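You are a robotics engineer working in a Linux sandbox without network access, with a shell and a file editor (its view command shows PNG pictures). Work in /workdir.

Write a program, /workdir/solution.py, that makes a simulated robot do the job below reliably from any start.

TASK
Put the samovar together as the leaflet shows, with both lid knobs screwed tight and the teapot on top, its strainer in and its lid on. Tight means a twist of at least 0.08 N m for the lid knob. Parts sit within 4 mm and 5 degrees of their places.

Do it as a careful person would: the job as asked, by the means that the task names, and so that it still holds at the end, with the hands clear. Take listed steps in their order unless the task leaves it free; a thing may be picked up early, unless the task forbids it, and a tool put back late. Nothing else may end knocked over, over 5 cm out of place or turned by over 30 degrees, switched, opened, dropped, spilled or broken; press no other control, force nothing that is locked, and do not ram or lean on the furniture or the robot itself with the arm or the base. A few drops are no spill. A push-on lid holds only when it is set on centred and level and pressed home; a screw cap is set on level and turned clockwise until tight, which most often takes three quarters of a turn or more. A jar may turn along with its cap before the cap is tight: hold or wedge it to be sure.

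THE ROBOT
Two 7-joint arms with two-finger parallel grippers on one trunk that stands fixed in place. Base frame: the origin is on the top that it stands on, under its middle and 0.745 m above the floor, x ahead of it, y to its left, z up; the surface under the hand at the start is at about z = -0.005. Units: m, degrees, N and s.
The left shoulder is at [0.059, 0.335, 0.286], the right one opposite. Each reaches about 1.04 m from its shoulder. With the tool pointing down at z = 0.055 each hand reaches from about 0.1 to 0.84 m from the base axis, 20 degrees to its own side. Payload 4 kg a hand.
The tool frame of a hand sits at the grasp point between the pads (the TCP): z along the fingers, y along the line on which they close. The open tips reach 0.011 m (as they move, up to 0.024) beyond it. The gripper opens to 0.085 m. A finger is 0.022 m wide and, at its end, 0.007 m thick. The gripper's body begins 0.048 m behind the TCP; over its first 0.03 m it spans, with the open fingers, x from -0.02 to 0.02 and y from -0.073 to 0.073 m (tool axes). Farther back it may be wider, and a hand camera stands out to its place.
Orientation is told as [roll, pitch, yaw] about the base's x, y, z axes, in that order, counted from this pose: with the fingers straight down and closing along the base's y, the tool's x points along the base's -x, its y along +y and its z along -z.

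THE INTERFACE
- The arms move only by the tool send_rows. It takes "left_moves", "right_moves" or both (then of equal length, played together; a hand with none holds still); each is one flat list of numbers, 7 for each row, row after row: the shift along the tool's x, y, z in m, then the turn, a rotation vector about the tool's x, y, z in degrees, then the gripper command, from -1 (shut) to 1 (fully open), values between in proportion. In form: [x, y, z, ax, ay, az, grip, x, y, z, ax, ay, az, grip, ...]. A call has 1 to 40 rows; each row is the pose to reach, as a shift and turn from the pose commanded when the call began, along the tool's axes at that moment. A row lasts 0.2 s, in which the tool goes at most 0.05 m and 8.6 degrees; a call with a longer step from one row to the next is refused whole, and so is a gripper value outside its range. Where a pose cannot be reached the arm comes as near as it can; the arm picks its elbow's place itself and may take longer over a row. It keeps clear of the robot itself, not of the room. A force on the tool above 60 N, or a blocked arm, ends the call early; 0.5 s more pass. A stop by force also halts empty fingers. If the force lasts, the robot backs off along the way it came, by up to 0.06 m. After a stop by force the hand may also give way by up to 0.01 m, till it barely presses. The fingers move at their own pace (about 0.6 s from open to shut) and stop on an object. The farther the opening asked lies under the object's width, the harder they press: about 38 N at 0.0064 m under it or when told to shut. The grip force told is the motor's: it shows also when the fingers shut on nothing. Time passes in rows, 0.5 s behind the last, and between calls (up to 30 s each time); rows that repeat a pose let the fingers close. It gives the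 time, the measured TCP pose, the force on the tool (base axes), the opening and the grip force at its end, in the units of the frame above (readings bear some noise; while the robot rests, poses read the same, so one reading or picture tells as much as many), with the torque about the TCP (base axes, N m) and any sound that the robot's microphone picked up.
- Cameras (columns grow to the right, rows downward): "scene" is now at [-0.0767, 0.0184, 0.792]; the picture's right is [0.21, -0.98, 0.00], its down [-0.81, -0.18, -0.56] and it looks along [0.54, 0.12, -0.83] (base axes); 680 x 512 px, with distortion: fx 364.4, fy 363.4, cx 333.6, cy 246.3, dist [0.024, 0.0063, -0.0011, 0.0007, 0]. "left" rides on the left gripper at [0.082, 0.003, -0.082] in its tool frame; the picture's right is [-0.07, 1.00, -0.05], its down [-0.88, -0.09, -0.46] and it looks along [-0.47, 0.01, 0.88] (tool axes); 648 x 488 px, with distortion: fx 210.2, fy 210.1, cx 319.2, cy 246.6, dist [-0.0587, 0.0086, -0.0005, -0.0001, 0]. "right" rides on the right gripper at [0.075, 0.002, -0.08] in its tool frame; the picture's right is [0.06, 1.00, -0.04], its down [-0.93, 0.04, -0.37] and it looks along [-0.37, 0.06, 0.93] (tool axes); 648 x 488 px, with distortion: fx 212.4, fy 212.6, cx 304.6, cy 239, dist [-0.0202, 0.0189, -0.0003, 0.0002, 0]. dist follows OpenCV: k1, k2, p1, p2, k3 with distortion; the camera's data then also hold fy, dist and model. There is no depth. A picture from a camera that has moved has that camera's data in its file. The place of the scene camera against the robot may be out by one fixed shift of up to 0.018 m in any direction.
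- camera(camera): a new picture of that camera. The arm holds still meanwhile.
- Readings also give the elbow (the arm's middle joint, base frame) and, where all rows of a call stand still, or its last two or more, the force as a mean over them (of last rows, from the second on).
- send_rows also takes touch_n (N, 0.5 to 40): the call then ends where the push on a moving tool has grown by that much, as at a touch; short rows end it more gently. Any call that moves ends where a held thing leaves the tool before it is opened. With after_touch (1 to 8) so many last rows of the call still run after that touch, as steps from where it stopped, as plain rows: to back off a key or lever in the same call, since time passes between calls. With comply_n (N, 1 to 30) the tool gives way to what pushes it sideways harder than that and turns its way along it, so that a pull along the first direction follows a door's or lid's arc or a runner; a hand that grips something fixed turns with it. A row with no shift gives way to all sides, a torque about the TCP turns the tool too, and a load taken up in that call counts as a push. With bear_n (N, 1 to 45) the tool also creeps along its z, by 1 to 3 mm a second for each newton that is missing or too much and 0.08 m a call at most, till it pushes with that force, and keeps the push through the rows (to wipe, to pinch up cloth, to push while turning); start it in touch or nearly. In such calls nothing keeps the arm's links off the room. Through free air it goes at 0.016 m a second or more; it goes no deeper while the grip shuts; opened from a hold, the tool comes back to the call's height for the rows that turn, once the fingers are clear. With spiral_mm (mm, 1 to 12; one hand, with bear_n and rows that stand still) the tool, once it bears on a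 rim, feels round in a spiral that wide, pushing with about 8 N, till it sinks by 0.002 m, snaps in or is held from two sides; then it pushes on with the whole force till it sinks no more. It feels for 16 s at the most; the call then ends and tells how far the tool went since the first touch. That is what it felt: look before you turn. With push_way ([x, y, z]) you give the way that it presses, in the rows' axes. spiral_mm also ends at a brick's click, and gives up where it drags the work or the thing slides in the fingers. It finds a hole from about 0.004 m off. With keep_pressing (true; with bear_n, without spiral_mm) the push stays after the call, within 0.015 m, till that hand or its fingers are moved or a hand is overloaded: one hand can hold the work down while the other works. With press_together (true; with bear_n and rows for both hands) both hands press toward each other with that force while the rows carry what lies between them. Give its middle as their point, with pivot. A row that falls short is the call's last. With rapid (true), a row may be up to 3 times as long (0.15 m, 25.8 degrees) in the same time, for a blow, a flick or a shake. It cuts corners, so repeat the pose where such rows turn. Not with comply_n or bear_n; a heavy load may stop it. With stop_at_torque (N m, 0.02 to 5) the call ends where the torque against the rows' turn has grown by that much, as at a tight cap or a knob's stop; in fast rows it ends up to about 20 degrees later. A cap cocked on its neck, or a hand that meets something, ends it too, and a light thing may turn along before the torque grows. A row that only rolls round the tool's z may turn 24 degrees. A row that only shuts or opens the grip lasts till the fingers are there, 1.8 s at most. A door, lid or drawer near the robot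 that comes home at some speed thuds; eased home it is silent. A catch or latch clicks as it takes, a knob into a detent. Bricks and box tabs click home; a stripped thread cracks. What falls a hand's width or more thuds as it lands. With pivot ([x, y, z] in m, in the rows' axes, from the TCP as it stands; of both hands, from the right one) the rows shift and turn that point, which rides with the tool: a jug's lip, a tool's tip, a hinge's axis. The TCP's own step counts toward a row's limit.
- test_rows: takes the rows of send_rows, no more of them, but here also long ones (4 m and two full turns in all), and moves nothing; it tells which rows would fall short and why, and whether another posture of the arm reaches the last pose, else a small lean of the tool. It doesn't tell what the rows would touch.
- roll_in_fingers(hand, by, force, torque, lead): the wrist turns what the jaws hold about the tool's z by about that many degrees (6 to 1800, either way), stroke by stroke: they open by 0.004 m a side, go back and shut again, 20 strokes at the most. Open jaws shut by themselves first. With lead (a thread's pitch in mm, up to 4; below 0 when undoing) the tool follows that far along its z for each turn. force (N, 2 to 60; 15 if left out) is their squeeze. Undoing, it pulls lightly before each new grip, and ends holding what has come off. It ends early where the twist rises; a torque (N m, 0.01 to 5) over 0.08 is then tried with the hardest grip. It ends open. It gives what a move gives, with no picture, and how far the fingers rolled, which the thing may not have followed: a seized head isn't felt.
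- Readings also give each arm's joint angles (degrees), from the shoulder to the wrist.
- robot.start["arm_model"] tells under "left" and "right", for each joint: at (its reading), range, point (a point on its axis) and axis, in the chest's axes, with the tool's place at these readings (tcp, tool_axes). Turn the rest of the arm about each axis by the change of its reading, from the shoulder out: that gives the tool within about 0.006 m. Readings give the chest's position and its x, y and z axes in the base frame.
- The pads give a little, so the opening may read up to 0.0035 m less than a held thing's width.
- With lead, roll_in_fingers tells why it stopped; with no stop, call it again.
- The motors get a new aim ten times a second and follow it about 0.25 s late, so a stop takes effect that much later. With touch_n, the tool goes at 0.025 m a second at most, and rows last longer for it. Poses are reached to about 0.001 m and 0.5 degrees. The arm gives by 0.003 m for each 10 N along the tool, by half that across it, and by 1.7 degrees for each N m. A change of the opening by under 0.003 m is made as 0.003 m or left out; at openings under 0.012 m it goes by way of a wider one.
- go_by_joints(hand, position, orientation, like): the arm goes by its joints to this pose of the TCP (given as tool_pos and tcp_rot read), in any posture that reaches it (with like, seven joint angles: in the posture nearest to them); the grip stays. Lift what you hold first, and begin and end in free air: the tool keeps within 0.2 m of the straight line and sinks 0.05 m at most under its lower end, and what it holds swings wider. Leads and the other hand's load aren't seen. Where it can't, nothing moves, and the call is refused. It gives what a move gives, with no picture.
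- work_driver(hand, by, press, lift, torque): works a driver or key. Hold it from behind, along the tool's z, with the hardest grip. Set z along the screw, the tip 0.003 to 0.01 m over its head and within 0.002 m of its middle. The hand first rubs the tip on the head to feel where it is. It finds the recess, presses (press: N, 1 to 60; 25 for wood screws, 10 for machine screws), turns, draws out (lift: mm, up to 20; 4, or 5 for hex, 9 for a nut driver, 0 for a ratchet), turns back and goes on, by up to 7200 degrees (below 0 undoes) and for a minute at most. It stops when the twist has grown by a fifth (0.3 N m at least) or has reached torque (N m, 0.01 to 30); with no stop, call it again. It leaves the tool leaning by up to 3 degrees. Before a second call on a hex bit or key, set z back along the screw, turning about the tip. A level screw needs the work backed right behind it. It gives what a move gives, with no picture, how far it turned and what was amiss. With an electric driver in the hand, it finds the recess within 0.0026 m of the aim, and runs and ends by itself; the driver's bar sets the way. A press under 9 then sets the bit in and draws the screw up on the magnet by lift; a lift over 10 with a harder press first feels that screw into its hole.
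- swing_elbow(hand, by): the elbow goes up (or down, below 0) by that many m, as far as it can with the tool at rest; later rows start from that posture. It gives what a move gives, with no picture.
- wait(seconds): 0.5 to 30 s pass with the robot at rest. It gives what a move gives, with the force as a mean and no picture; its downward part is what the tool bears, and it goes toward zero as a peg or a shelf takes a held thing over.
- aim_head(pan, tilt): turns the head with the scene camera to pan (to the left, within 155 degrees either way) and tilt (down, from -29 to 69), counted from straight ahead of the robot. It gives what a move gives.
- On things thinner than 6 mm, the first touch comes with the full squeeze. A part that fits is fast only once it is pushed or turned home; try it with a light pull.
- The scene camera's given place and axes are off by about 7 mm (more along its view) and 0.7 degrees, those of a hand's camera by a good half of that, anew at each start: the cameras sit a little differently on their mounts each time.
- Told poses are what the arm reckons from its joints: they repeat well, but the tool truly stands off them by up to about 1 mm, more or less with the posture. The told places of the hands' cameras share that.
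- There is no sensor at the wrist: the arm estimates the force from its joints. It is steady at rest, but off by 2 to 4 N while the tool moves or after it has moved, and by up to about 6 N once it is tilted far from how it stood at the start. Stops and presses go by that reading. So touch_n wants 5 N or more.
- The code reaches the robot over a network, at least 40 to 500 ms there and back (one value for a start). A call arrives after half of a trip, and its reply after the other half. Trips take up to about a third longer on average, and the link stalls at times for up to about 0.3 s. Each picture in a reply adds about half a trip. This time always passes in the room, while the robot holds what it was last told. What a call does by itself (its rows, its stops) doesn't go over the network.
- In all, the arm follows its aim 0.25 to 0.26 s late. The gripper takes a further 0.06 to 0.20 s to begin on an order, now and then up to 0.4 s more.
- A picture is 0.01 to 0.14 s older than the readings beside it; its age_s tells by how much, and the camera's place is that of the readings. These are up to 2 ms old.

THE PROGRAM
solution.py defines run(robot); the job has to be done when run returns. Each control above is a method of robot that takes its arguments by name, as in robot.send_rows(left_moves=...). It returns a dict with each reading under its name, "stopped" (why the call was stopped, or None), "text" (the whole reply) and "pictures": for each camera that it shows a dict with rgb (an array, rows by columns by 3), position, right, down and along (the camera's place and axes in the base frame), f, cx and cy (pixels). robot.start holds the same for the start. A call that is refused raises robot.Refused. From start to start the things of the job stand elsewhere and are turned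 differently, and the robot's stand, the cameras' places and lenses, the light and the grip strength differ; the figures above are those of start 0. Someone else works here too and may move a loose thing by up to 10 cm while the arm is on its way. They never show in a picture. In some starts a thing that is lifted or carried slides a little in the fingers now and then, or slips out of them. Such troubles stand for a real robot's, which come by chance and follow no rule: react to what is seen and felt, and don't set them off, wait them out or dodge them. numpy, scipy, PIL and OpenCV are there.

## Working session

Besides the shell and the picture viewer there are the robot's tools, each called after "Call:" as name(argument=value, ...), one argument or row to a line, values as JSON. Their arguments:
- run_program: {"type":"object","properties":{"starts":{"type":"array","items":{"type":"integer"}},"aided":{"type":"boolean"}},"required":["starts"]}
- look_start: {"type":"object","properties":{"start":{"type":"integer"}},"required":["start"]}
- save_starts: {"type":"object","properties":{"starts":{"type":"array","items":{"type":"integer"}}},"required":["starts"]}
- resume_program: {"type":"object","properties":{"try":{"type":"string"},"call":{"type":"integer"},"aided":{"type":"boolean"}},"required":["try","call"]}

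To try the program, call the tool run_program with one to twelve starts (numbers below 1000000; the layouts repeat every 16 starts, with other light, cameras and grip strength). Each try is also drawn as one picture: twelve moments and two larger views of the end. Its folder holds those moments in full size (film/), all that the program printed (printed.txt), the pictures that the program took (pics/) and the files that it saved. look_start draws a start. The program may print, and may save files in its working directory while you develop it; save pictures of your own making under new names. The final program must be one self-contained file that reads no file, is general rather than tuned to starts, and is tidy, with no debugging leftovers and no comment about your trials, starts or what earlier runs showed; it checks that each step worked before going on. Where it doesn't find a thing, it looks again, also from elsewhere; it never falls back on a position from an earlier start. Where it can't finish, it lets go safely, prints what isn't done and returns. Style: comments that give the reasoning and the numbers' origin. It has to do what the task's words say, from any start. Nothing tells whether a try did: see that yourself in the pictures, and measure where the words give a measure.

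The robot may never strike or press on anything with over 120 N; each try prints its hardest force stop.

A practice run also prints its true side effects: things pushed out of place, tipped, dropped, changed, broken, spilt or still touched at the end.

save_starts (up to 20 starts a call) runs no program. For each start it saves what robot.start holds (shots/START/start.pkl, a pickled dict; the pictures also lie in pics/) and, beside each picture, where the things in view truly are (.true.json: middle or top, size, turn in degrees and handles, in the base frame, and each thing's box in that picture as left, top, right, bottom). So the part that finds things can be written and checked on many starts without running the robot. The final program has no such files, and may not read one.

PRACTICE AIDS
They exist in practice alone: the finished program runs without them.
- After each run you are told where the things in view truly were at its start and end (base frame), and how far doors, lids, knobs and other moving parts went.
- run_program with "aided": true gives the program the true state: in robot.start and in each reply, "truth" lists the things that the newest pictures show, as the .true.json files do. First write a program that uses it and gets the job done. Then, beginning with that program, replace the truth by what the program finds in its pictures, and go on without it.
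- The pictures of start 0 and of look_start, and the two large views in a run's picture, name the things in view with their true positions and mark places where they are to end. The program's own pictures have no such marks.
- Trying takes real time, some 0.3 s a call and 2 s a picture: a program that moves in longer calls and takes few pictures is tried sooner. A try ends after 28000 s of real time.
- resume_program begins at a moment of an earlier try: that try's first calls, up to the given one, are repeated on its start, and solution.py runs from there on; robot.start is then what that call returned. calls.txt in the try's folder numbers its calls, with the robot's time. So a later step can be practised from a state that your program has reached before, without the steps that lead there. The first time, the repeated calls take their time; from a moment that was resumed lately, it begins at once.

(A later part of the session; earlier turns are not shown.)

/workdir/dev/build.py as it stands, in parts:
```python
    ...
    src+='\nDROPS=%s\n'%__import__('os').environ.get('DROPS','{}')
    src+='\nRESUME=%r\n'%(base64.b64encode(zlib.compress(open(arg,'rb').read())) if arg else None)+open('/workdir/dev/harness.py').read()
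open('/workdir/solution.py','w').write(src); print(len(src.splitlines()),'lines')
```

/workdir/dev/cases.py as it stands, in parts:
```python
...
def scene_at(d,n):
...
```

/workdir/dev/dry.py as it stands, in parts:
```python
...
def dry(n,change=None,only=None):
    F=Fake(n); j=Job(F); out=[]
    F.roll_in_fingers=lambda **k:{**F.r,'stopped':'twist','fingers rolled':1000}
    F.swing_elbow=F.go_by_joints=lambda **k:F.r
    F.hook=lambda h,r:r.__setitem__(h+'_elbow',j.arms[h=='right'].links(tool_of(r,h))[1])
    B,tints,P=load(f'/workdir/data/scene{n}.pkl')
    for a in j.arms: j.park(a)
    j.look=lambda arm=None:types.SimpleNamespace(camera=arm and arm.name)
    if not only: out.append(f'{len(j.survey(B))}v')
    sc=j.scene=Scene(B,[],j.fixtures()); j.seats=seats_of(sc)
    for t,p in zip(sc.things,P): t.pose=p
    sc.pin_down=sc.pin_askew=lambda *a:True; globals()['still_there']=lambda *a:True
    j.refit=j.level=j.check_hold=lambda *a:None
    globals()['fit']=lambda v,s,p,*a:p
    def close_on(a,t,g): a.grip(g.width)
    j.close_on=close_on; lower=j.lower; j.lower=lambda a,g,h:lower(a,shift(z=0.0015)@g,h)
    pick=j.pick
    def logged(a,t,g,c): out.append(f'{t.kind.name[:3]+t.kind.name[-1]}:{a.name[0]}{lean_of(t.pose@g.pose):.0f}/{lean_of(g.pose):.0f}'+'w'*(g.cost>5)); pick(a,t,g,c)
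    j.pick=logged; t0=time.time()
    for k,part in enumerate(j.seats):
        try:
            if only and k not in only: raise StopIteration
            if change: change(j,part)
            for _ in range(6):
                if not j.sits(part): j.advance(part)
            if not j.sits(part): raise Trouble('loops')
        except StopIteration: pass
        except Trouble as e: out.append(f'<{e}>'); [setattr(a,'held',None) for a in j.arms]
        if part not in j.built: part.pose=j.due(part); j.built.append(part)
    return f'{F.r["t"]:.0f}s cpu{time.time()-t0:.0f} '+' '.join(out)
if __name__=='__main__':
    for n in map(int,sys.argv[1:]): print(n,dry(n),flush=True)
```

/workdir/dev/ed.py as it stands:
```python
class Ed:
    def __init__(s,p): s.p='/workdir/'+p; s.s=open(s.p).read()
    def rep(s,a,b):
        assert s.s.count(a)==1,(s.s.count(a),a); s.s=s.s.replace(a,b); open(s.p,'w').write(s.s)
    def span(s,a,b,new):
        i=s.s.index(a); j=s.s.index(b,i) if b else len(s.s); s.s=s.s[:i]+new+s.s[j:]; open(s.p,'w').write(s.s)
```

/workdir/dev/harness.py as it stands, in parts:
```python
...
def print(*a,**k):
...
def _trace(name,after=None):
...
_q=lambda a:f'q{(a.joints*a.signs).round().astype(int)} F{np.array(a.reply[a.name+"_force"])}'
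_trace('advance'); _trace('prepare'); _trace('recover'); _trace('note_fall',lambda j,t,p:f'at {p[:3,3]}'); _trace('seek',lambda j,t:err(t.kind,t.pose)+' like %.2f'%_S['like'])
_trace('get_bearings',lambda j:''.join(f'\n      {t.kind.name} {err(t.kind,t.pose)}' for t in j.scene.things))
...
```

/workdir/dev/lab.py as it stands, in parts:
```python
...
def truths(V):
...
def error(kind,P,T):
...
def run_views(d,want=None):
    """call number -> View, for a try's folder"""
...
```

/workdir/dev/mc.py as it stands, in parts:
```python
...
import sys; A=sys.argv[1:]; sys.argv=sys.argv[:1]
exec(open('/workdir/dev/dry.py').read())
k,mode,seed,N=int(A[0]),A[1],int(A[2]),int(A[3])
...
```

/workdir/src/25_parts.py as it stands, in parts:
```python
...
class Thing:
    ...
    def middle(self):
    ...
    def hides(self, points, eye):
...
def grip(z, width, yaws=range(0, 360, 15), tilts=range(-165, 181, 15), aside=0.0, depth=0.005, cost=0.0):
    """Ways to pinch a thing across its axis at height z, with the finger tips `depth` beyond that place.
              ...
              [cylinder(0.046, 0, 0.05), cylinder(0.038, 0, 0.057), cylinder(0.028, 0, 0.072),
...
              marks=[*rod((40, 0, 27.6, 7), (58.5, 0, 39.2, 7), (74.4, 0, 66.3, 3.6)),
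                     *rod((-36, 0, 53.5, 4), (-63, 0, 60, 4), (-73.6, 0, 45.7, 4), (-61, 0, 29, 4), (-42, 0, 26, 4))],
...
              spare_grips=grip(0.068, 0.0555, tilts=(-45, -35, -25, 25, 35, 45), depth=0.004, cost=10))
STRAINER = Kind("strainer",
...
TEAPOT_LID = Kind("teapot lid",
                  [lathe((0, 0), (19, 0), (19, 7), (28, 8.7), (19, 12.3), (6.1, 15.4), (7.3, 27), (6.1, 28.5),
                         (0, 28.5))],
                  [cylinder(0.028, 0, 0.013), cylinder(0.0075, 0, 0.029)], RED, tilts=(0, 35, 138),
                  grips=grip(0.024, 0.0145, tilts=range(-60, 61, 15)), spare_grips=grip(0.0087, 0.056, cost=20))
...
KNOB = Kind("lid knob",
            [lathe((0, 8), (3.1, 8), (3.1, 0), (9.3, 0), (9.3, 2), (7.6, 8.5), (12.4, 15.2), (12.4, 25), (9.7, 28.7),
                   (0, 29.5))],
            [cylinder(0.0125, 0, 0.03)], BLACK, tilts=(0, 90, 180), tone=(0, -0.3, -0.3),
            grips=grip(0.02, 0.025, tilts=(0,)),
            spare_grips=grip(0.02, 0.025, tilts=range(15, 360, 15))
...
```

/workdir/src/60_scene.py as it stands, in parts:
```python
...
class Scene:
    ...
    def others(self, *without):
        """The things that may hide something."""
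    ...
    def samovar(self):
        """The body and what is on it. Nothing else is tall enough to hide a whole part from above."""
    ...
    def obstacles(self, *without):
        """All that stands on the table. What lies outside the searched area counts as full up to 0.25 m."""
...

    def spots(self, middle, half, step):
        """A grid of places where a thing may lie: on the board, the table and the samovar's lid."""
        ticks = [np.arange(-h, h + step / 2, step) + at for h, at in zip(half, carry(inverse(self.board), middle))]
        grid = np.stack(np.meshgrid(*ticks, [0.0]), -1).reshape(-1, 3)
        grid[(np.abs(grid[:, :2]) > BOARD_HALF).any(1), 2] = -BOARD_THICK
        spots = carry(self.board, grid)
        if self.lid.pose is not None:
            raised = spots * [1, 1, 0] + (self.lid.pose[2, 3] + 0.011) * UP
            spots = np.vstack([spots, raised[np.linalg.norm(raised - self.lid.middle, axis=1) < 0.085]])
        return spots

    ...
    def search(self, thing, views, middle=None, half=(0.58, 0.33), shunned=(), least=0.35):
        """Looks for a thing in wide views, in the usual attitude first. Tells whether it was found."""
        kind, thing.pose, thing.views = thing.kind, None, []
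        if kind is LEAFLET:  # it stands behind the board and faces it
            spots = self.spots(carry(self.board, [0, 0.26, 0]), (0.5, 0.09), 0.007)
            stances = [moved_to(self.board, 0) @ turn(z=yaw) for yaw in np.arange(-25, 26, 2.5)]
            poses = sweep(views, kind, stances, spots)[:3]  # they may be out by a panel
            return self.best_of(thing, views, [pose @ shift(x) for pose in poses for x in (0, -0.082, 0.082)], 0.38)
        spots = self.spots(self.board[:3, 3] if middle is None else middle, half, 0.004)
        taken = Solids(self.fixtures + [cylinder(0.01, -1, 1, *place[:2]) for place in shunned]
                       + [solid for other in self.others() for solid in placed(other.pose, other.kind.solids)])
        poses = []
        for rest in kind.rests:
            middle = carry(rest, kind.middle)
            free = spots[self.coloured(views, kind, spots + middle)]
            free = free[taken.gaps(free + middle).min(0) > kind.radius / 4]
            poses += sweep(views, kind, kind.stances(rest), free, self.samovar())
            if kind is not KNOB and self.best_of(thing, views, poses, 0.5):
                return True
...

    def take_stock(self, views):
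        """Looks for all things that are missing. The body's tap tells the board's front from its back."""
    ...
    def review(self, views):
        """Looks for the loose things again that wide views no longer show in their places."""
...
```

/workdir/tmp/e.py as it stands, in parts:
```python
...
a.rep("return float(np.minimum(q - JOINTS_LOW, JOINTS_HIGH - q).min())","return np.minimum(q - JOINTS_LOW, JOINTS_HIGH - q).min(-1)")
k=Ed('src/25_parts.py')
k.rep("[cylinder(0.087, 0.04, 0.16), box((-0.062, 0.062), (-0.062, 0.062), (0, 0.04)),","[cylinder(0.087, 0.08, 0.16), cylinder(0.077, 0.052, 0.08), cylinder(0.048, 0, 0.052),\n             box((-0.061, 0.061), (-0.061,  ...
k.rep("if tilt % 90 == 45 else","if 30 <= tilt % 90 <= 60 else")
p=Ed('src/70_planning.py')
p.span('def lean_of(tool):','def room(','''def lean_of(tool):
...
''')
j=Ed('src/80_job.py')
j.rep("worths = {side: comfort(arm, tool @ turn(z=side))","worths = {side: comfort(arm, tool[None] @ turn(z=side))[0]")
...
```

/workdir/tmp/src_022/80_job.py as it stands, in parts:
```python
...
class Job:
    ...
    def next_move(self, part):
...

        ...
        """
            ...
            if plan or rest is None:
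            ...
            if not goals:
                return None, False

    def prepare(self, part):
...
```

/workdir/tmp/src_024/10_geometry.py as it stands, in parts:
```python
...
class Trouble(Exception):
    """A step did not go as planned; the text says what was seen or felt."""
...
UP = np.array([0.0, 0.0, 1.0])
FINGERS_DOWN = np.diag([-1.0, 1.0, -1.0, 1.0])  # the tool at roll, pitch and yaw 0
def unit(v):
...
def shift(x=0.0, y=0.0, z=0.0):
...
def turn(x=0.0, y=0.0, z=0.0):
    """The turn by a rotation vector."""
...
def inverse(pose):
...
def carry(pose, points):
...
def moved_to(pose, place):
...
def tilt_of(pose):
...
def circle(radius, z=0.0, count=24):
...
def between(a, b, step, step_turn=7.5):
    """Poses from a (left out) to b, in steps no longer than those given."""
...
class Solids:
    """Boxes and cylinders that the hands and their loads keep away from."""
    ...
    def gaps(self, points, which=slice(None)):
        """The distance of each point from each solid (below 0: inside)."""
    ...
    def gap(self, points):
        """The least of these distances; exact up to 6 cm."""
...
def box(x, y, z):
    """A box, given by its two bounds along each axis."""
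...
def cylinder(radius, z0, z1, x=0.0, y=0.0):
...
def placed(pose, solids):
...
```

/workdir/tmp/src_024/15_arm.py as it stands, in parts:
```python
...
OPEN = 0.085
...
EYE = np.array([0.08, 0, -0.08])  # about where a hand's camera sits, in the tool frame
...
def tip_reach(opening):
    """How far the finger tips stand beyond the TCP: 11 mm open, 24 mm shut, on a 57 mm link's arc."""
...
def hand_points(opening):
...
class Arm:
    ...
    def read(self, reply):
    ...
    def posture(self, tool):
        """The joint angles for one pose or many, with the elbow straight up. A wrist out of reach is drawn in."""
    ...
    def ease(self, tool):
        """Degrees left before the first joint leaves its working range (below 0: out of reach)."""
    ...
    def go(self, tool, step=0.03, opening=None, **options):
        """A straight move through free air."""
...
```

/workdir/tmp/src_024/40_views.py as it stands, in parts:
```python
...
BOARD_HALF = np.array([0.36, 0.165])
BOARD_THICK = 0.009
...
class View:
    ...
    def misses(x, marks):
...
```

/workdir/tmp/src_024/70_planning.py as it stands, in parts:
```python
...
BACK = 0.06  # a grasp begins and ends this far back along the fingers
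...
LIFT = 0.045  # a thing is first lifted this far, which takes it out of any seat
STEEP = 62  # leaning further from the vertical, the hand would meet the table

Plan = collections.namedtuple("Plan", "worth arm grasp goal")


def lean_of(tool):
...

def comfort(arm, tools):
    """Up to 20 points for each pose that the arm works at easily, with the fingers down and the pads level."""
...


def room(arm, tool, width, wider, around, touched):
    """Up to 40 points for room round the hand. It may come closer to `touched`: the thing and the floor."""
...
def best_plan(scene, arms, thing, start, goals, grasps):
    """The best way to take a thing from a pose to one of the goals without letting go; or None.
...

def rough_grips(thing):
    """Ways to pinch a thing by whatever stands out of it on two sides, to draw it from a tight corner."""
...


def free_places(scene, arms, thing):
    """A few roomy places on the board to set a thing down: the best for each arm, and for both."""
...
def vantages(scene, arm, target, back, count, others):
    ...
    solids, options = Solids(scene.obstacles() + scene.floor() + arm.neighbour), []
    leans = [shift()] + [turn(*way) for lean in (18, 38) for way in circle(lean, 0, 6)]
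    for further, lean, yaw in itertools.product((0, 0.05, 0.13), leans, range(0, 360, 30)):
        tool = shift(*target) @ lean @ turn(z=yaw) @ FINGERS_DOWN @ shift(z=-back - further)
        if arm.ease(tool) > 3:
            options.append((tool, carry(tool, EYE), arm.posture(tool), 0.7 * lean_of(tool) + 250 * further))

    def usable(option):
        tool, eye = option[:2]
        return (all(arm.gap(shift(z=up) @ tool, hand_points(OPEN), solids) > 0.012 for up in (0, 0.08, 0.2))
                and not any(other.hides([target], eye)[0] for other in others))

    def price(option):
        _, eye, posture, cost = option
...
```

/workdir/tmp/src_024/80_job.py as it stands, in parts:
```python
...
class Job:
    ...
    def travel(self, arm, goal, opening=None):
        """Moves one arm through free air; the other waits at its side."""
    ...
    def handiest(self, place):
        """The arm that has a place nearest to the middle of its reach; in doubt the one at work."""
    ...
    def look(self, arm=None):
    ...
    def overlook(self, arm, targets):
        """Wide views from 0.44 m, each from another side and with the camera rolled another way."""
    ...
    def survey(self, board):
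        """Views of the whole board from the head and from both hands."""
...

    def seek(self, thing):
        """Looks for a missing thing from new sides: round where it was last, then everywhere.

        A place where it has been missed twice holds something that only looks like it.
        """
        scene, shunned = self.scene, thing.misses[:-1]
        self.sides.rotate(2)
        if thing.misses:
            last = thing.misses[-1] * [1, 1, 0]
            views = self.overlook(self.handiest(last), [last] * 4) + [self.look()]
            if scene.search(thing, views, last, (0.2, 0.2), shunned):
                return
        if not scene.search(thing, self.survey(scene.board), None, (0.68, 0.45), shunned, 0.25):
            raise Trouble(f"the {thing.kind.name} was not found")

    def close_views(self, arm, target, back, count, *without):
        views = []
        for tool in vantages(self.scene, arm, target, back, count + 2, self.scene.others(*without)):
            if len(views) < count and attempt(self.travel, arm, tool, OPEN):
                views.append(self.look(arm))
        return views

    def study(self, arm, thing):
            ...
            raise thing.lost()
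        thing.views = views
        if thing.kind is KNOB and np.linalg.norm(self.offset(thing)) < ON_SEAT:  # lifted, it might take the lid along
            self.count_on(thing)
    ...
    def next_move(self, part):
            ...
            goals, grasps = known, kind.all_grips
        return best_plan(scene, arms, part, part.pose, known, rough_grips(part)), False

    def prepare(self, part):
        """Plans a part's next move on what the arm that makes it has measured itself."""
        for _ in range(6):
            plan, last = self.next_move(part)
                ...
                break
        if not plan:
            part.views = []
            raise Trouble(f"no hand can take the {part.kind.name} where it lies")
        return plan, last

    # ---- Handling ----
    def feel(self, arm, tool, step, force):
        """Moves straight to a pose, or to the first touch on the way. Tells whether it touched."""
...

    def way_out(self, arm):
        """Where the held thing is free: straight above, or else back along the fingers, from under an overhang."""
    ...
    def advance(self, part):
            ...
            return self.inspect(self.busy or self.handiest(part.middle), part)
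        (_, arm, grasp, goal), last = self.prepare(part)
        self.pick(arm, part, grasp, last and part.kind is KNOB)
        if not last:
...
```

View /workdir/tmp/a.png

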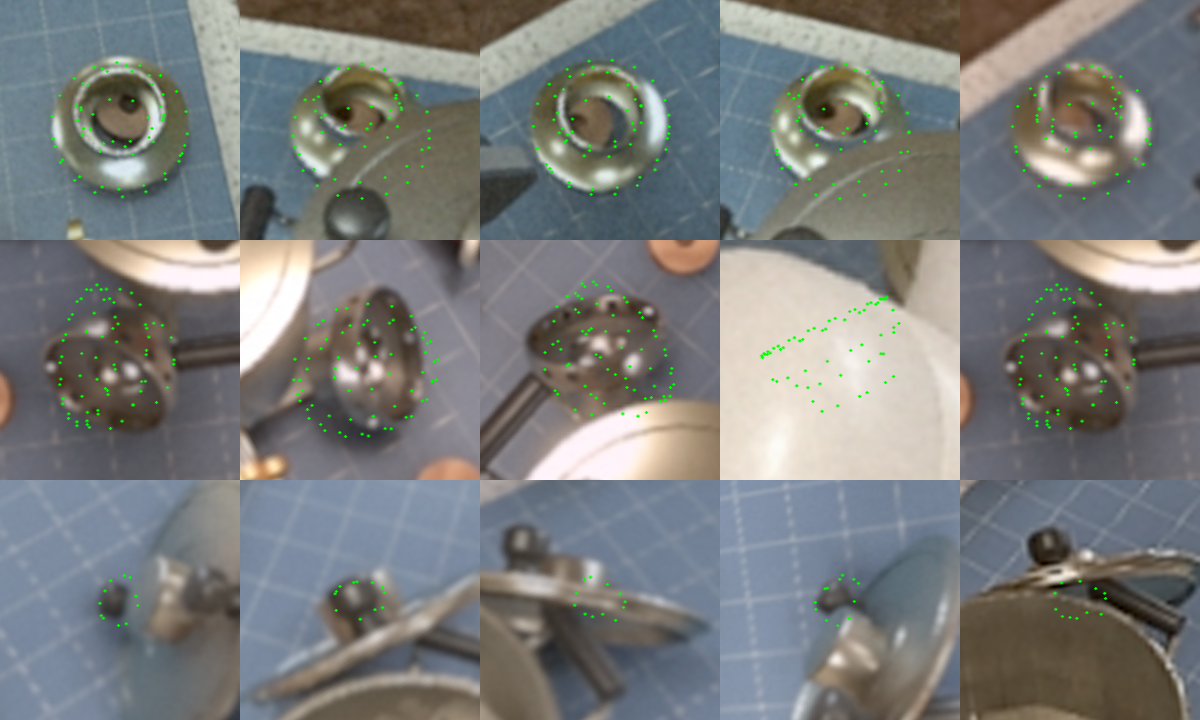

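```bash
cd /workdir && cat > tmp/e1.py <<'EOF'
import sys; sys.path.insert(0,'dev')
from ed import Ed
e=Ed('src/60_scene.py')
e.rep('''        taken = Solids(self.fixtures + [cylinder(0.01, -1, 1, *place[:2]) for place in shunned]
                       + [solid for other in self.others() for solid in placed(other.pose, other.kind.solids)])
''','''        rivals = [other for other in self.others() if other.kind.radius > 0.6 * kind.radius]  # it may cover smaller ones
        taken = Solids(self.fixtures + [cylinder(0.01, -1, 1, *place[:2]) for place in shunned]
                       + [solid for other in rivals for solid in placed(other.pose, other.kind.solids)])
''')
e=Ed('src/80_job.py')
e.span('    def seek(self','    def close_views','''    def seek(self, thing):
        """Looks for a missing thing from new sides: round where it was, then under the samovar and everywhere."""
        scene, views = self.scene, []
        self.sides.rotate(2)
        if len(thing.misses) == 1:
            last = thing.misses[0] * [1, 1, 0]
            views += self.overlook(self.handiest(last), [last] * 4) + [self.look()]
            scene.review(views)
            if scene.search(thing, views, last, (0.2, 0.2)):
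                return
        if thing.misses and thing is not scene.body:
            for place in carry(scene.body.pose, circle(0.05, 0.025, 5)):
                views += self.close_views(self.handiest(place), place, 0.28, 1)
        views += self.survey(scene.board)
        scene.review(views)
        # Where it was found before and was not, there is something that only looks like it.
        if not scene.search(thing, views, None, (0.68, 0.45), thing.misses[1:], 0.25):
            del thing.misses[1:]
            raise Trouble(f"the {thing.kind.name} was not found")

''')
e.rep('''        thing.views = views
        if thing.kind is KNOB''','''        thing.views, thing.misses = views, []
        if thing.kind is KNOB''')
e=Ed('src/70_planning.py')
e.span('''        if arm.ease(tool) > 3:
            options.append''','''    def price''','''        if arm.ease(tool) > 3:
            eye = carry(tool, EYE)
            hidden = any(other.hides(target[None], eye) for other in others)
            options.append((tool, eye, arm.posture(tool), 0.7 * lean_of(tool) + 250 * further + 200 * hidden))

    def usable(option):
        return all(arm.gap(shift(z=up) @ option[0], hand_points(OPEN), solids) > 0.012 for up in (0, 0.08, 0.2))

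''')
EOF
python3 tmp/e1.py; export OMP_NUM_THREADS=1 OPENBLAS_NUM_THREADS=1;  python3 dev/seekbench.py 024_start255:424 024_start243:444; cat > dev/stockbench.py <<'EOF'
"""First survey again, offline: stockbench.py RUN..."""
exec(open('/workdir/dev/lab.py').read()); exec(open('/workdir/dev/cases.py').read())
for d in sys.argv[1:]:
    d='runs/'+d; n=int(sorted(glob.glob(d+'/state*'))[0][-8:-4]); V=list(run_views(d,range(n+1)).values())[1:]; sc=scene_at(d,n); old=[t.pose for t in sc.things]; T=truths(V)
    for t in sc.things: t.pose=None
    t0=time.time(); sc.take_stock(V); out=[]
    for t,p in zip(sc.things,old):
        es=['None' if q is None else '%.0f'%np.linalg.norm(error(t.kind,q,T)[0]) for q in (p,t.pose)]
        if any(e=='None' or float(e)>4 for e in es): out.append(f'{t.kind.name} {es[0]}->{es[1]}')
    print(d[5:],len(V),*out,'%.0fs'%(time.time()-t0),flush=True)
EOF
(python3 dev/stockbench.py $(cd runs; ls -d 022* 023* 024*) > tmp/sb1.txt 2>&1 &)
```

```text
024_start255 424 crown 5 true tilt 175  -> 2 mm tilt 179 like 0.65 (0.31, 'wooden block') 8s
024_start243 444 crown 5 true tilt 175  -> 27 mm tilt 10 like 0.60 (0.01, 'wooden block') 1s
```

```bash
cd /workdir && cat > tmp/e1.py <<'EOF'
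import sys; sys.path.insert(0,'dev')
from ed import Ed
e=Ed('src/70_planning.py')
e.rep('''STEEP = 62''','''PUSH = 0.05  # a thing that no grasp can get at is pushed this far
STEEP = 62''')
e.span('def rough_grips','def free_places','''def best_push(scene, arms, thing):
    """A way to push a thing out of a tight corner with the shut fingers: the arm, its first and last pose; or None."""
    points = carry(thing.pose, thing.kind.skin)
    things, floor = Solids(scene.obstacles(thing)), Solids(scene.floor())
    touched = Solids(scene.floor() + placed(thing.pose, thing.kind.solids))

    def is_free(way):
        return all(solids.gap(points + far * way) > min(solids.gap(points), 0) - 0.002
                   for solids in (things, floor) for far in np.linspace(0, PUSH, 6))

    def room_after(way):
        """The room round and over the thing, less how far off the board it ends: the table's edge is near."""
        outside = np.abs(carry(inverse(scene.board), thing.middle + PUSH * way)[:2]) - BOARD_HALF
        return sum(things.gap(points + PUSH * way + up * UP) for up in (0, 0.08)) - max(*outside, 0)

    # The tips' lower corners pass 3 mm above the floor.
    attitudes = np.array([shift(z=0.003 + 0.011 * math.sin(math.radians(tilt_of(lean)))) @ lean @ turn(z=yaw)
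                          @ FINGERS_DOWN @ shift(z=-tip_reach(0))
                          for lean in leans((20, 40, 55), 12) for yaw in range(0, 360, 30)])
    for way in sorted(filter(is_free, circle(1)), key=room_after, reverse=True):
        for arm, behind in itertools.product(arms, (0.014, 0.026)):
            around = Solids(scene.obstacles(thing) + arm.neighbour)
            first = thing.middle + way * (((points - thing.middle) @ way).min() - behind)
            path = np.linspace(first, first + way * (behind - 0.008 + PUSH), 4)
            path[:, 2] = scene.grounded(path)[:, 2].max()
            tools = np.array([shift(*place) @ attitudes for place in path])
            worths = comfort(arm, tools[0]) + comfort(arm, tools[-1])
            for k in np.argsort(-worths)[:np.isfinite(worths).sum()]:
                if all(room(arm, tool, 0, 0, around, near) > 0 for tool, near in zip(tools[:, k], [touched] + [floor] * 3)):
                    return arm, tools[0, k], tools[-1, k]
    return None


''')
e.rep('''def comfort(arm''','''def leans(angles, count):
    """No lean, and leans by each of the angles toward `count` sides."""
    return [shift()] + [turn(*way) for angle in angles for way in circle(angle, 0, count)]


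def comfort(arm''')
e.rep('''    leans = [shift()] + [turn(*way) for lean in (18, 38) for way in circle(lean, 0, 6)]
''','')
e.rep("itertools.product((0, 0.05, 0.13), leans, range","itertools.product((0, 0.05, 0.13), leans((18, 38), 6), range")
e=Ed('src/60_scene.py')
e.span('    def spots(self','        if self.lid.pose is not None','''    def grounded(self, points):
        """The places on the board or the table that lie under points."""
        places = carry(inverse(self.board), points)
        places[:, 2] = -BOARD_THICK * (np.abs(places[:, :2]) > BOARD_HALF).any(1)
        return carry(self.board, places)

    def spots(self, middle, half, step):
        """A grid of places where a thing may lie: on the board, the table and the samovar's lid."""
        ticks = [np.arange(-h, h + step / 2, step) for h in half]
        grid = np.stack(np.meshgrid(*ticks, [0.0]), -1).reshape(-1, 3)
        spots = self.grounded(carry(moved_to(self.board, middle), grid))
''')
e=Ed('src/80_job.py')
e.rep('''        return best_plan(scene, arms, part, part.pose, known, rough_grips(part)), False
''','''        return None, False
''')
e.rep('''        if not plan:
            part.views = []
            raise Trouble(f"no hand can take the {part.kind.name} where it lies")
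''','')
e.rep('''    def way_out(self''','''    def push(self, thing):
        """Pushes a thing that no grasp can get at toward the open."""
        thing.views = []
        push = thing not in self.scene.samovar() and best_push(self.scene, self.arms, thing)
        if not push:
            raise Trouble(f"no hand can take the {thing.kind.name} where it lies")
        arm, first, last = push
        self.travel(arm, first @ shift(z=-BACK), 0)
        if not self.feel(arm, first, 0.005, 10):
            self.feel(arm, last, 0.003, 10)
            arm.go(between(arm.aim, first, 0.012)[0])
        arm.go(arm.aim @ shift(z=-BACK), 0.012)

    def way_out(self''')
e.rep('''        (_, arm, grasp, goal), last = self.prepare(part)
''','''        plan, last = self.prepare(part)
        if not plan:
            return self.push(part)
        _, arm, grasp, goal = plan
''')
e=Ed('dev/dry.py')
e.rep("    j.pick=logged;","""    push=j.push
    def pushed(t):
        p=best_push(sc,j.arms,t); globals()['best_push'],keep=(lambda *a:p),best_push
        try: push(t)
        finally: globals()['best_push']=keep
        out.append(f'PUSH{p[0].name[0]}{lean_of(p[1]):.0f}'); t.pose=shift(*unit((p[2]-p[1])[:3,3])*PUSH)@t.pose
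    j.push=pushed
    j.pick=logged;""")
e.rep("for _ in range(6):","for _ in range(8):")
e=Ed('dev/harness.py')
e.rep("_trace('advance');","_trace('advance'); _trace('push');")
EOF
python3 tmp/e1.py; export OMP_NUM_THREADS=1 OPENBLAS_NUM_THREADS=1; timeout 560 python3 dev/mc.py 2 near 0 30 2>&1 | cut -c1-170; cat tmp/sb1.txt
```

```text
0 13 [ 0.101 -0.062] [0.36 0.09] t90 h34 237s cpu29 PUSHl20 lidb:r30/60 lidb:r45/45 lidb:r0/0
1 7 [ 0.078 -0.025] [0.43 0.13] t90 h77 20s cpu26 <no hand can take the lid knob where it lies>
2 13 [-0.041  0.129] [ 0.34 -0.15] t90 h164 232s cpu27 PUSHl20 lidb:r15/105 lidb:r45/45 lidb:r0/0
3 12 [0.011 0.134] [ 0.29 -0.11] t90 h-17 30s cpu20 <no hand can take the lid knob where it lies>
4 11 [-0.148 -0.011] [ 0.52 -0.13] t180 h126 200s cpu10 lidb:r45/135 lidb:r30/60 lidb:r0/0
5 10 [ 0.04  -0.104] [0.42 0.02] t180 h138 212s cpu11 lidb:r45/135 lidb:l45/45 lidb:l0/0
6 7 [-0.055  0.083] [0.55 0.01] t90 h-130 263s cpu58 PUSHl40 PUSHr20 lidb:l15/105 lidb:l45/45 lidb:l0/0
7 15 [ 0.105 -0.079] [0.36 0.05] t90 h-148 237s cpu30 PUSHl20 lidb:r30/120 lidb:r45/45 lidb:r0/0
8 11 [ 0.095 -0.008] [0.34 0.03] t90 h56 27s cpu21 <no hand can take the lid knob where it lies>
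9 6 [-0.027  0.115] [ 0.34 -0.15] t180 h112 248s cpu25 lidb:l30/150 lidb:l45/135 lidb:r30/60 lidb:r0/0
10 12 [0.036 0.132] [ 0.28 -0.09] t180 h142 219s cpu13 lidb:l30/150 lidb:r45/45 lidb:r0/0
11 2 [-0.118  0.001] [ 0.45 -0.1 ] t90 h152 163s cpu3 lidb:r45/45 lidb:r0/0
12 9 [ 0.08  -0.028] [ 0.29 -0.  ] t90 h-156 24s cpu20 <no hand can take the lid knob where it lies>
13 14 [ 0.083 -0.106] [0.38 0.13] t180 h126 206s cpu11 lidb:l30/150 lidb:r45/45 lidb:r0/0
14 2 [-0.081  0.097] [ 0.35 -0.13] t180 h127 198s cpu11 lidb:r45/135 lidb:r30/60 lidb:r0/0
15 14 [ 0.039 -0.089] [0.41 0.09] t180 h126 251s cpu33 PUSHl40 lidb:l60/120 lidb:r45/45 lidb:r0/0
16 8 [0.139 0.019] [0.38 0.1 ] t90 h41 24s cpu31 <no hand can take the lid knob where it lies>
17 11 [0.061 0.097] [ 0.29 -0.07] t180 h126 221s cpu10 lidb:l30/150 lidb:r45/45 lidb:r0/0
18 14 [-0.019 -0.091] [0.45 0.05] t90 h161 22s cpu18 <no hand can take the lid knob where it lies>
19 9 [ 0.082 -0.041] [0.3  0.01] t90 h162 26s cpu18 <no hand can take the lid knob where it lies>
20 14 [-0.036 -0.099] [0.47 0.04] t90 h2 270s cpu35 PUSHr40 PUSHl55 lidb:r45/135 lidb:r30/60 lidb:r0/0
21 4 [-0.1   -0.078] [ 0.53 -0.07] t180 h123 217s cpu11 lidb:l30/150 lidb:r45/45 lidb:r0/0
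22 12 [ 0.138 -0.011] [0.3  0.09] t90 h75 27s cpu27 <no hand can take the lid knob where it lies>
23 0 [-0.022 -0.105] [0.49 0.03] t90 h-78 23s cpu21 <no hand can take the lid knob where it lies>
24 6 [-0.096  0.065] [ 0.43 -0.16] t90 h-45 208s cpu9 lidb:r30/120 lidb:r30/60 lidb:r0/0
022_start208 11 26s
022_start210 11 leaflet 4->9 27s
022_start211 11 26s
022_start212 11 25s
022_start213 11 26s
022_start214 11 28s
Traceback (most recent call last):
  File "/workdir/dev/stockbench.py", line 4, in <module>
    d='runs/'+d; n=int(sorted(glob.glob(d+'/state*'))[0][-8:-4]); V=list(run_views(d,range(n+1)).values())[1:]; sc=scene_at(d,n); old=[t.pose for t in sc.things]; T=truths(V)
                       ~~~~~~~~~~~~~~~~~~~~~~~~~~~~~~^^^
IndexError: list index out of range
```

```bash
cd /workdir && export OMP_NUM_THREADS=1 OPENBLAS_NUM_THREADS=1; (python3 dev/stockbench.py $(cd runs; ls -d 022* 023* 024* | tail -n +8) > tmp/sb1.txt 2>&1 &) ; cat > dev/pushmc.py <<'EOF'
"""pushmc.py PART MODE SEED...: only the push planner"""
import sys; A=sys.argv[1:]; sys.argv=sys.argv[:1]
exec(open('/workdir/dev/dry.py').read())
k,mode=int(A[0]),A[1]
def setup(i):
    rng=np.random.default_rng(i); n=int(rng.integers(16)); got=[]
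    def change(j,part):
        sc=j.scene; kind=part.kind; S=Solids(sc.obstacles(part))
        while True:
            rest=kind.rests[-1 if kind is TEAPOT_LID else min(len(kind.rests)-1,int(rng.choice([1,1,1,1,2,3])))]
            if mode=='near': p=carry(sc.body.pose@turn(z=rng.uniform(0,360)),[rng.uniform(0.07,0.15),0,0])
            else: p=carry(sc.board,[rng.uniform(-0.42,0.42),rng.uniform(-0.19,0.22),0])
            p=sc.spots(p,(0,0),0.01)[0]; P=shift(*p)@turn(z=rng.uniform(0,360))@rest
            if p[2]<0.05 and S.gap(carry(P,kind.skin))>0.001: break
        part.pose=P; got.extend([j,part]); raise KeyError
    try: dry(n,change,[k])
    except KeyError: return got
if __name__=='__main__':
  for i in map(int,A[2:]):
    j,t=setup(i); t0=time.time(); C=collections.Counter(); _r=room
    def room(arm,tool,w,wd,around,touched):
        r=_r(arm,tool,w,wd,around,touched); pts=hand_points(0)
        C['ok' if r>0 else 'near' if touched.gap(carry(tool,pts))<0.001 else 'at' if arm.gap(tool,pts,around)<0.0015 else 'out']+=1; return r
    p=best_push(j.scene,j.arms,t); room=_r
    print(i,carry(inverse(j.scene.body.pose),t.middle).round(3),p and (p[0].name,round(lean_of(p[1]))),dict(C),'%.0fs'%(time.time()-t0))
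EOF
python3 dev/pushmc.py 2 near 1 3 8 12 16 18 19 22 23
```

```text
1 [ 0.078 -0.025  0.013] None {'at': 5354, 'near': 3082, 'ok': 6} 15s
3 [0.011 0.134 0.005] None {'at': 3539, 'near': 2953, 'ok': 23, 'out': 36} 11s
8 [ 0.095 -0.008  0.013] None {'at': 6432, 'near': 3573, 'ok': 72, 'out': 9} 19s
12 [ 0.081 -0.028  0.013] None {'near': 3257, 'at': 5363, 'ok': 32, 'out': 2} 12s
16 [0.139 0.019 0.012] None {'near': 5177, 'at': 8401, 'ok': 457, 'out': 22} 21s
18 [-0.019 -0.091  0.013] None {'near': 3705, 'at': 5789, 'ok': 52, 'out': 1} 13s
19 [ 0.082 -0.041  0.013] None {'at': 5872, 'near': 3460, 'ok': 73, 'out': 2} 13s
22 [ 0.138 -0.011  0.013] None {'at': 8234, 'near': 5062, 'out': 4, 'ok': 553} 19s
23 [-0.022 -0.105  0.013] None {'at': 7042, 'near': 3970, 'ok': 188, 'out': 2} 14s
```

```bash
cd /workdir && export OMP_NUM_THREADS=1 OPENBLAS_NUM_THREADS=1; cat > tmp/t2.py <<'EOF'
import sys; sys.argv=['x','2','near']; __name__='m'
exec(open('/workdir/dev/pushmc.py').read())
for i in (1,3,8,12,16,18,19,22,23):
    j,t=setup(i); sc=j.scene; out=[]
    PUSH=0.025; p=best_push(sc,j.arms,t); out.append('short:%s'%bool(p)); PUSH=0.05
    near=sorted([o for o in sc.others(t)+[sc.leaflet] if o not in sc.samovar()],key=lambda o:Solids(placed(o.pose,o.kind.solids)).gaps(t.middle[None]).min())
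    for o in near[:2]:
        P=o.pose; g=Solids(placed(o.pose,o.kind.solids)).gaps(t.middle[None]).min(); o.pose=shift(z=-1)@P; p=best_push(sc,j.arms,t); o.pose=P; out.append('%s %.3f:%s'%(o.kind.name,g,bool(p)))
    print(i,carry(inverse(j.scene.body.pose),t.middle).round(3),*out,flush=True)
EOF
timeout 580 python3 tmp/t2.py; cat tmp/sb1.txt
```

```text
1 [ 0.078 -0.025  0.013] short:False crown 0.107:False teapot 0.107:False
3 [0.011 0.134 0.005] short:True leaflet 0.057:True teapot 0.151:False
8 [ 0.095 -0.008  0.013] short:False teapot 0.070:True wooden block 0.131:False
12 [ 0.081 -0.028  0.013] short:False teapot 0.092:False wooden block 0.113:False
16 [0.139 0.019 0.012] short:True teapot 0.056:True crown 0.129:False
18 [-0.019 -0.091  0.013] short:False lid knob 0.102:False wooden block 0.119:False
19 [ 0.082 -0.041  0.013] short:False teapot 0.096:False wooden block 0.100:False
22 [ 0.138 -0.011  0.013] short:False teapot 0.050:False crown 0.093:True
23 [-0.022 -0.105  0.013] short:True wooden block 0.115:False crown 0.173:False
022_start217 11 28s
022_start218 11 26s
022_start221 11 29s
022_start222 11 28s
022_start223 11 tap handle None->None 35s
023_start224 11 28s
023_start225 10 24s
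023_start226 11 30s
023_start228 14 35s
023_start229 10 26s
023_start230 11 27s
023_start231 10 26s
```

```bash
cd /workdir && export OMP_NUM_THREADS=1 OPENBLAS_NUM_THREADS=1; sed -i 's/^PUSH = 0.05/PUSH = 0.025/; s/leans((20, 40, 55), 12)/leans((20, 40, 60), 12)/' src/70_planning.py; (timeout 1500 python3 dev/mc.py 2 near 0 30 > tmp/mc1.txt 2>&1; timeout 900 python3 dev/mc.py 0 near 0 14 > tmp/mc2.txt 2>&1 ) & sleep 420; cat tmp/sb1.txt | tail -n +13 | grep -v "^[0-9a-z_]* [0-9]* [0-9]*s$"; (timeout 1000 python3 dev/mc.py 7 far 0 20 > tmp/mc3.txt 2>&1; timeout 600 python3 dev/mc.py 5 far 0 10 > tmp/mc4.txt 2>&1 ) & sleep 1
```

```text
023_start232 10 tap handle None->None 32s
024_start240 11 leaflet 10->10 26s
024_start246 10 lid knob 0->147 27s
024_start248 10 tap handle None->None 32s
```

```bash
cd /workdir && sleep 570; cut -c1-150 tmp/mc1.txt | grep "PUSH\|<"; echo; cut -c1-150 tmp/mc3.txt
```

```text
0 13 [ 0.101 -0.062] [0.36 0.09] t90 h34 265s cpu45 PUSHl40 PUSHl20 lidb:r15/90 lidb:r45/45 lidb:r0/0
1 7 [ 0.078 -0.025] [0.43 0.13] t90 h77 20s cpu26 <no hand can take the lid knob where it lies>
2 13 [-0.041  0.129] [ 0.34 -0.15] t90 h164 232s cpu25 PUSHl20 lidb:r15/75 lidb:r45/45 lidb:r0/0
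3 12 [0.011 0.134] [ 0.29 -0.11] t90 h-17 86s cpu57 PUSHl20 PUSHr40 <no hand can take the lid knob where it lies>
6 7 [-0.055  0.083] [0.55 0.01] t90 h-130 291s cpu84 PUSHl40 PUSHl40 PUSHr40 lidb:r0/90 lidb:l30/60 lidb:l0/0
7 15 [ 0.105 -0.079] [0.36 0.05] t90 h-148 231s cpu30 PUSHl20 lidb:r30/120 lidb:r45/45 lidb:r0/0
8 11 [ 0.095 -0.008] [0.34 0.03] t90 h56 27s cpu24 <no hand can take the lid knob where it lies>
12 9 [ 0.08  -0.028] [ 0.29 -0.  ] t90 h-156 24s cpu21 <no hand can take the lid knob where it lies>
15 14 [ 0.039 -0.089] [0.41 0.09] t180 h126 268s cpu73 PUSHl40 PUSHl40 lidb:l60/120 lidb:r45/45 lidb:r0/0
16 8 [0.139 0.019] [0.38 0.1 ] t90 h41 61s cpu56 PUSHl40 <no hand can take the lid knob where it lies>
18 14 [-0.019 -0.091] [0.45 0.05] t90 h161 22s cpu21 <no hand can take the lid knob where it lies>
19 9 [ 0.082 -0.041] [0.3  0.01] t90 h162 26s cpu20 <no hand can take the lid knob where it lies>
20 14 [-0.036 -0.099] [0.47 0.04] t90 h2 222s cpu136 PUSHr40 PUSHl40 PUSHr40 PUSHl40 PUSHr40 PUSHl40 PUSHr40 PUSHl40 <loops>
22 12 [ 0.138 -0.011] [0.3  0.09] t90 h75 27s cpu30 <no hand can take the lid knob where it lies>
23 0 [-0.022 -0.105] [0.49 0.03] t90 h-78 49s cpu42 PUSHr40 <no hand can take the lid knob where it lies>
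25 8 [0.087 0.   ] [0.43 0.12] t90 h-134 20s cpu28 <no hand can take the lid knob where it lies>
29 14 [-0.111 -0.004] [ 0.46 -0.08] t90 h-133 196s cpu18 PUSHr60 lidb:r30/60 lidb:r0/0

0 13 [-0.194 -0.233] [0.7  0.02] t138 h137 188s cpu127 PUSHl20 PUSHl40 PUSHl40 PUSHl40 PUSHl20 PUSHl20 PUSHl0 PUSHl0 <loops>
1 7 [ 0.377 -0.189] [0.15 0.32] t138 h77 168s cpu195 PUSHl40 PUSHl40 PUSHl40 PUSHl40 PUSHl40 PUSHl40 PUSHl40 PUSHl20 <loops>
2 13 [-0.171  0.084] [ 0.47 -0.2 ] t138 h164 131s cpu29 tead:r3/135w tead:l48/90w tead:r35/0
3 12 [-0.222  0.079] [ 0.5  -0.23] t138 h-17 119s cpu35 tead:r3/135w tead:r48/90w tead:r20/15
4 11 [0.007 0.152] [ 0.29 -0.15] t138 h161 174s cpu137 PUSHl20 PUSHl20 PUSHl20 PUSHl0 PUSHl20 PUSHl0 PUSHl0 PUSHl20 <loops>
```

```bash
cd /workdir && pkill -f dev/mc.py; sleep 1; pkill -f dev/mc.py; cat > tmp/e1.py <<'EOF'
import sys; sys.path.insert(0,'dev')
from ed import Ed
e=Ed('src/70_planning.py')
e.rep('''PUSH = 0.025  # a thing that no grasp can get at is pushed this far
''','')
e.rep('''"worth arm grasp goal")
''','''"worth arm grasp goal")
Push = collections.namedtuple("Push", "arm first last")
''')
e.span('def best_push','def free_places','''def free_slides(scene, thing):
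    """The shifts by which a thing can slide over the floor: short ones first, and among them those to the open."""
    points = carry(thing.pose, thing.kind.skin)
    things, floor = Solids(scene.obstacles(thing)), Solids(scene.floor())

    def is_free(slide):
        return all(solids.gap(points + share * slide) > min(solids.gap(points), 0) - 0.002
                   for solids in (things, floor) for share in np.linspace(0, 1, 9))

    def price(slide):
        outside = np.abs(carry(inverse(scene.board), thing.middle + slide)[:2]) - BOARD_HALF  # near the table's edge
        return np.linalg.norm(slide) + max(*outside, 0) - things.gap(points + slide + 0.05 * UP)

    return sorted(filter(is_free, np.vstack([circle(far) for far in (0.03, 0.06, 0.09)])), key=price)


def push_for(scene, arms, thing, slide):
    """A way to make a thing slide by pushing it with the shut fingers; or None."""
    way, floor = unit(slide), Solids(scene.floor())
    touched = Solids(scene.floor() + placed(thing.pose, thing.kind.solids))
    rear = thing.middle + way * ((carry(thing.pose, thing.kind.skin) - thing.middle) @ way).min()
    # The tips' lower corners pass 3 mm above the floor.
    attitudes = np.array([shift(z=0.003 + 0.011 * math.sin(math.radians(tilt_of(lean)))) @ lean @ turn(z=yaw)
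                          @ FINGERS_DOWN @ shift(z=-tip_reach(0))
                          for lean in leans((20, 40, 60), 12) for yaw in range(0, 360, 30)])
    for arm, behind in itertools.product(arms, (0.014, 0.026)):
        around = Solids(scene.obstacles(thing) + arm.neighbour)
        path = np.linspace(rear - behind * way, rear - 0.008 * way + slide, 5)  # the tips are 8 mm thick
        path[:, 2] = scene.grounded(path)[:, 2].max()
        tools = np.array([shift(*place) @ attitudes for place in path])
        worths = comfort(arm, tools[0]) + comfort(arm, tools[-1])
        for k in np.argsort(-worths)[:np.isfinite(worths).sum()]:
            if all(room(arm, tool, 0, 0, around, floor if step else touched) > 0
                   for step, tool in enumerate(tools[:, k])):
                return Push(arm, tools[0, k], tools[-1, k])
    return None


''')
e=Ed('src/25_parts.py')
e.rep("tilts=(0, 35, 138)","tilts=(0, 50, 138)")
e=Ed('src/80_job.py')
e.rep('''        return None, False
''','''        for slide in free_slides(scene, part) if part not in scene.samovar() else ():
            if best_plan(scene, arms, part, shift(*slide) @ part.pose, known, grasps):
                push = push_for(scene, self.arms, part, slide)
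                if push:
                    return push, False
        return None, False
''')
e.rep('''        return plan, last
''','''        if not plan:
            part.views = []
            raise Trouble(f"no hand can take the {part.kind.name} where it lies")
        return plan, last
''')
e.span('    def push(self','        self.travel(arm, first @ shift(z=-BACK), 0)','''    def push(self, thing, arm, first, last):
        """Pushes a thing along with the shut fingers, as far as it goes easily."""
        thing.views = []
''')
e.rep('''        if not plan:
            return self.push(part)
''','''        if isinstance(plan, Push):
            return self.push(part, *plan)
''')
e=Ed('dev/dry.py')
e.span("    def pushed(t):","    j.push=pushed","""    def pushed(t,*p):
        push(t,*p); w=(p[2]-p[1])[:3,3]; far=0.03*round((np.linalg.norm(w)-0.012)/0.03)
        out.append(f'PUSH{p[0].name[0]}{lean_of(p[1]):.0f}/{far*100:.0f}'); t.pose=shift(*unit(w)*far)@t.pose
""")
EOF
python3 tmp/e1.py; export OMP_NUM_THREADS=1 OPENBLAS_NUM_THREADS=1; (timeout 1800 python3 dev/mc.py 2 near 0 30 > tmp/mc1.txt 2>&1 &) ; (timeout 1000 python3 dev/mc.py 7 far 0 14 > tmp/mc3.txt 2>&1; timeout 600 python3 dev/mc.py 5 far 0 10 > tmp/mc4.txt 2>&1;  timeout 900 python3 dev/mc.py 0 near 0 14 > tmp/mc2.txt 2>&1 ) & sleep 570; cut -c1-150 tmp/mc1.txt | grep "PUSH\|<"; echo; cut -c1-150 tmp/mc3.txt tmp/mc4.txt
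```

```text
0 13 [ 0.101 -0.062] [0.36 0.09] t90 h34 57s cpu33 PUSHl40/3 lidb:r45/45 <the right arm has no free way to [0.33 0.12 0.08]>
1 7 [ 0.078 -0.025] [0.43 0.13] t90 h77 20s cpu44 <no hand can take the lid knob where it lies>
2 13 [-0.041  0.129] [ 0.34 -0.15] t90 h164 230s cpu27 PUSHl20/3 lidb:l15/90 lidb:l45/45 lidb:l0/0
3 12 [0.011 0.134] [ 0.29 -0.11] t90 h-17 30s cpu47 <no hand can take the lid knob where it lies>
6 7 [-0.055  0.083] [0.55 0.01] t90 h-130 243s cpu43 PUSHl40/6 lidb:r15/90 lidb:l30/60 lidb:l0/0
7 15 [ 0.105 -0.079] [0.36 0.05] t90 h-148 220s cpu30 PUSHl40/3 lidb:r30/120 lidb:r45/45 lidb:r0/0
8 11 [ 0.095 -0.008] [0.34 0.03] t90 h56 27s cpu46 <no hand can take the lid knob where it lies>
12 9 [ 0.08  -0.028] [ 0.29 -0.  ] t90 h-156 24s cpu37 <no hand can take the lid knob where it lies>
15 14 [ 0.039 -0.089] [0.41 0.09] t180 h126 25s cpu153 <no hand can take the lid knob where it lies>

0 13 [-0.194 -0.233] [0.7  0.02] t138 h137 104s cpu18 tead:r33/105w tead:l50/0
1 7 [ 0.377 -0.189] [0.15 0.32] t138 h77 155s cpu79 PUSHr40/9 tead:l27/165w tead:l48/90w tead:l50/0
2 13 [-0.171  0.084] [ 0.47 -0.2 ] t138 h164 100s cpu16 tead:r35/105w tead:l50/0
3 12 [-0.222  0.079] [ 0.5  -0.23] t138 h-17 131s cpu31 tead:l3/135w tead:l48/90w tead:r50/0
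4 11 [0.007 0.152] [ 0.29 -0.15] t138 h161 137s cpu30 tead:l11/135w tead:r33/105w tead:l50/0
5 10 [ 0.258 -0.037] [0.21 0.11] t138 h-127 92s cpu16 tead:l33/105w tead:r50/0
6 7 [-0.133 -0.098] [0.65 0.18] t138 h-131 85s cpu26 tead:l35/105w tead:l20/30
7 15 [-0.169  0.109] [ 0.45 -0.27] t138 h133 133s cpu71 PUSHr20/6 tead:r3/135w tead:r48/90w tead:r50/0
8 11 [ 0.408 -0.115] [0.18 0.32] t138 h57 136s cpu31 tead:r15/150w tead:l48/90w tead:r50/0
9 6 [-0.18  -0.002] [ 0.53 -0.17] t138 h53 121s cpu30 tead:r12/150w tead:r48/90w tead:r50/0
10 12 [-0.247  0.09 ] [ 0.51 -0.25] t138 h-173 84s cpu15 tead:r33/105w tead:r20/30
11 2 [-0.111 -0.04 ] [ 0.48 -0.07] t138 h20 138s cpu26 tead:r42/180w tead:l48/90w tead:r50/0
12 9 [ 0.374 -0.17 ] [0.21 0.31] t138 h-156 91s cpu15 tead:l33/105w tead:r50/0
13 14 [0.298 0.084] [0.1  0.13] t138 h-136 109s cpu16 tead:r33/105w tead:l50/0
0 13 [-0.194 -0.233] [0.7  0.02] t57 h137 25s cpu11 <no hand can take the teapot where it lies>
1 7 [ 0.041 -0.238] [0.49 0.34] t57 h6 18s cpu13 <no hand can take the teapot where it lies>
2 13 [-0.171  0.084] [ 0.47 -0.2 ] t57 h165 22s cpu12 <no hand can take the teapot where it lies>
3 12 [-0.222  0.079] [ 0.5  -0.23] t57 h-17 22s cpu19 <no hand can take the teapot where it lies>
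4 11 [0.007 0.152] [ 0.29 -0.15] t57 h162 25s cpu15 <no hand can take the teapot where it lies>
5 10 [ 0.258 -0.037] [0.21 0.11] t57 h-126 23s cpu23 <no hand can take the teapot where it lies>
6 7 [-0.133 -0.098] [0.65 0.18] t57 h-130 21s cpu12 <no hand can take the teapot where it lies>
7 15 [ 0.314 -0.245] [0.31 0.31] t57 h66 25s cpu13 <no hand can take the teapot where it lies>
8 11 [ 0.408 -0.115] [0.18 0.32] t57 h56 26s cpu12 <no hand can take the teapot where it lies>
```

```bash
cd /workdir && cat > tmp/e1.py <<'EOF'
import sys; sys.path.insert(0,'dev')
from ed import Ed
e=Ed('src/25_parts.py')
e.rep('''               box((-0.078, 0.078), (-0.007, 0.007), (0.022, 0.068))], RED, period=360, tilts=(0, 57),
''','''               box((-0.078, 0.078), (-0.007, 0.007), (0.022, 0.0615)),
               box((-0.078, -0.056), (-0.007, 0.007), (0.06, 0.064)), box((0.065, 0.078), (-0.007, 0.007), (0.06, 0.068))],
              RED, period=360, tilts=(0, 57),
''')
e.rep("grips=grip(0.068, 0.0555, tilts=(-15, -8, 0, 8, 15), depth=0.0055),","grips=grip(0.068, 0.0555, [*range(-60, 61, 15), *range(120, 241, 15)], (-15, -8, 0, 8, 15), depth=0.0055),")
e.rep("tilts=(-45, -35, -25, 25, 35, 45), depth=0.004, cost=10","tilts=range(-60, 61, 12), depth=0.002, cost=10")
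EOF
python3 tmp/e1.py; export OMP_NUM_THREADS=1 OPENBLAS_NUM_THREADS=1; pkill -f "mc.py 2 near"; timeout 400 python3 dev/mc.py 5 far 0 8; cut -c1-150 tmp/mc2.txt
```

```text
0 13 [-0.194 -0.233] [0.7  0.02] t57 h137 91s cpu5 teat:r45/12w teat:r0/0
1 7 [ 0.041 -0.238] [0.49 0.34] t57 h6 86s cpu6 teat:r33/24w teat:r8/8
2 13 [-0.171  0.084] [ 0.47 -0.2 ] t57 h165 83s cpu4 teat:r33/24w teat:r0/0
3 12 [-0.222  0.079] [ 0.5  -0.23] t57 h-17 97s cpu5 teat:l9/48w teat:l0/0
4 11 [0.007 0.152] [ 0.29 -0.15] t57 h162 81s cpu5 teat:r34/24w teat:r0/0
5 10 [ 0.258 -0.037] [0.21 0.11] t57 h-126 84s cpu5 teat:l45/12w teat:l0/0
6 7 [-0.133 -0.098] [0.65 0.18] t57 h-130 78s cpu5 teat:l24/36w teat:l0/0
7 15 [ 0.314 -0.245] [0.31 0.31] t57 h66 87s cpu5 teat:r9/48w teat:r0/0
0 13 [ 0.101 -0.062] [0.36 0.09] t100 h34 152s cpu33 PUSHl40/6 tape:r20/80w tape:r40/60w tape:r0/0w
```

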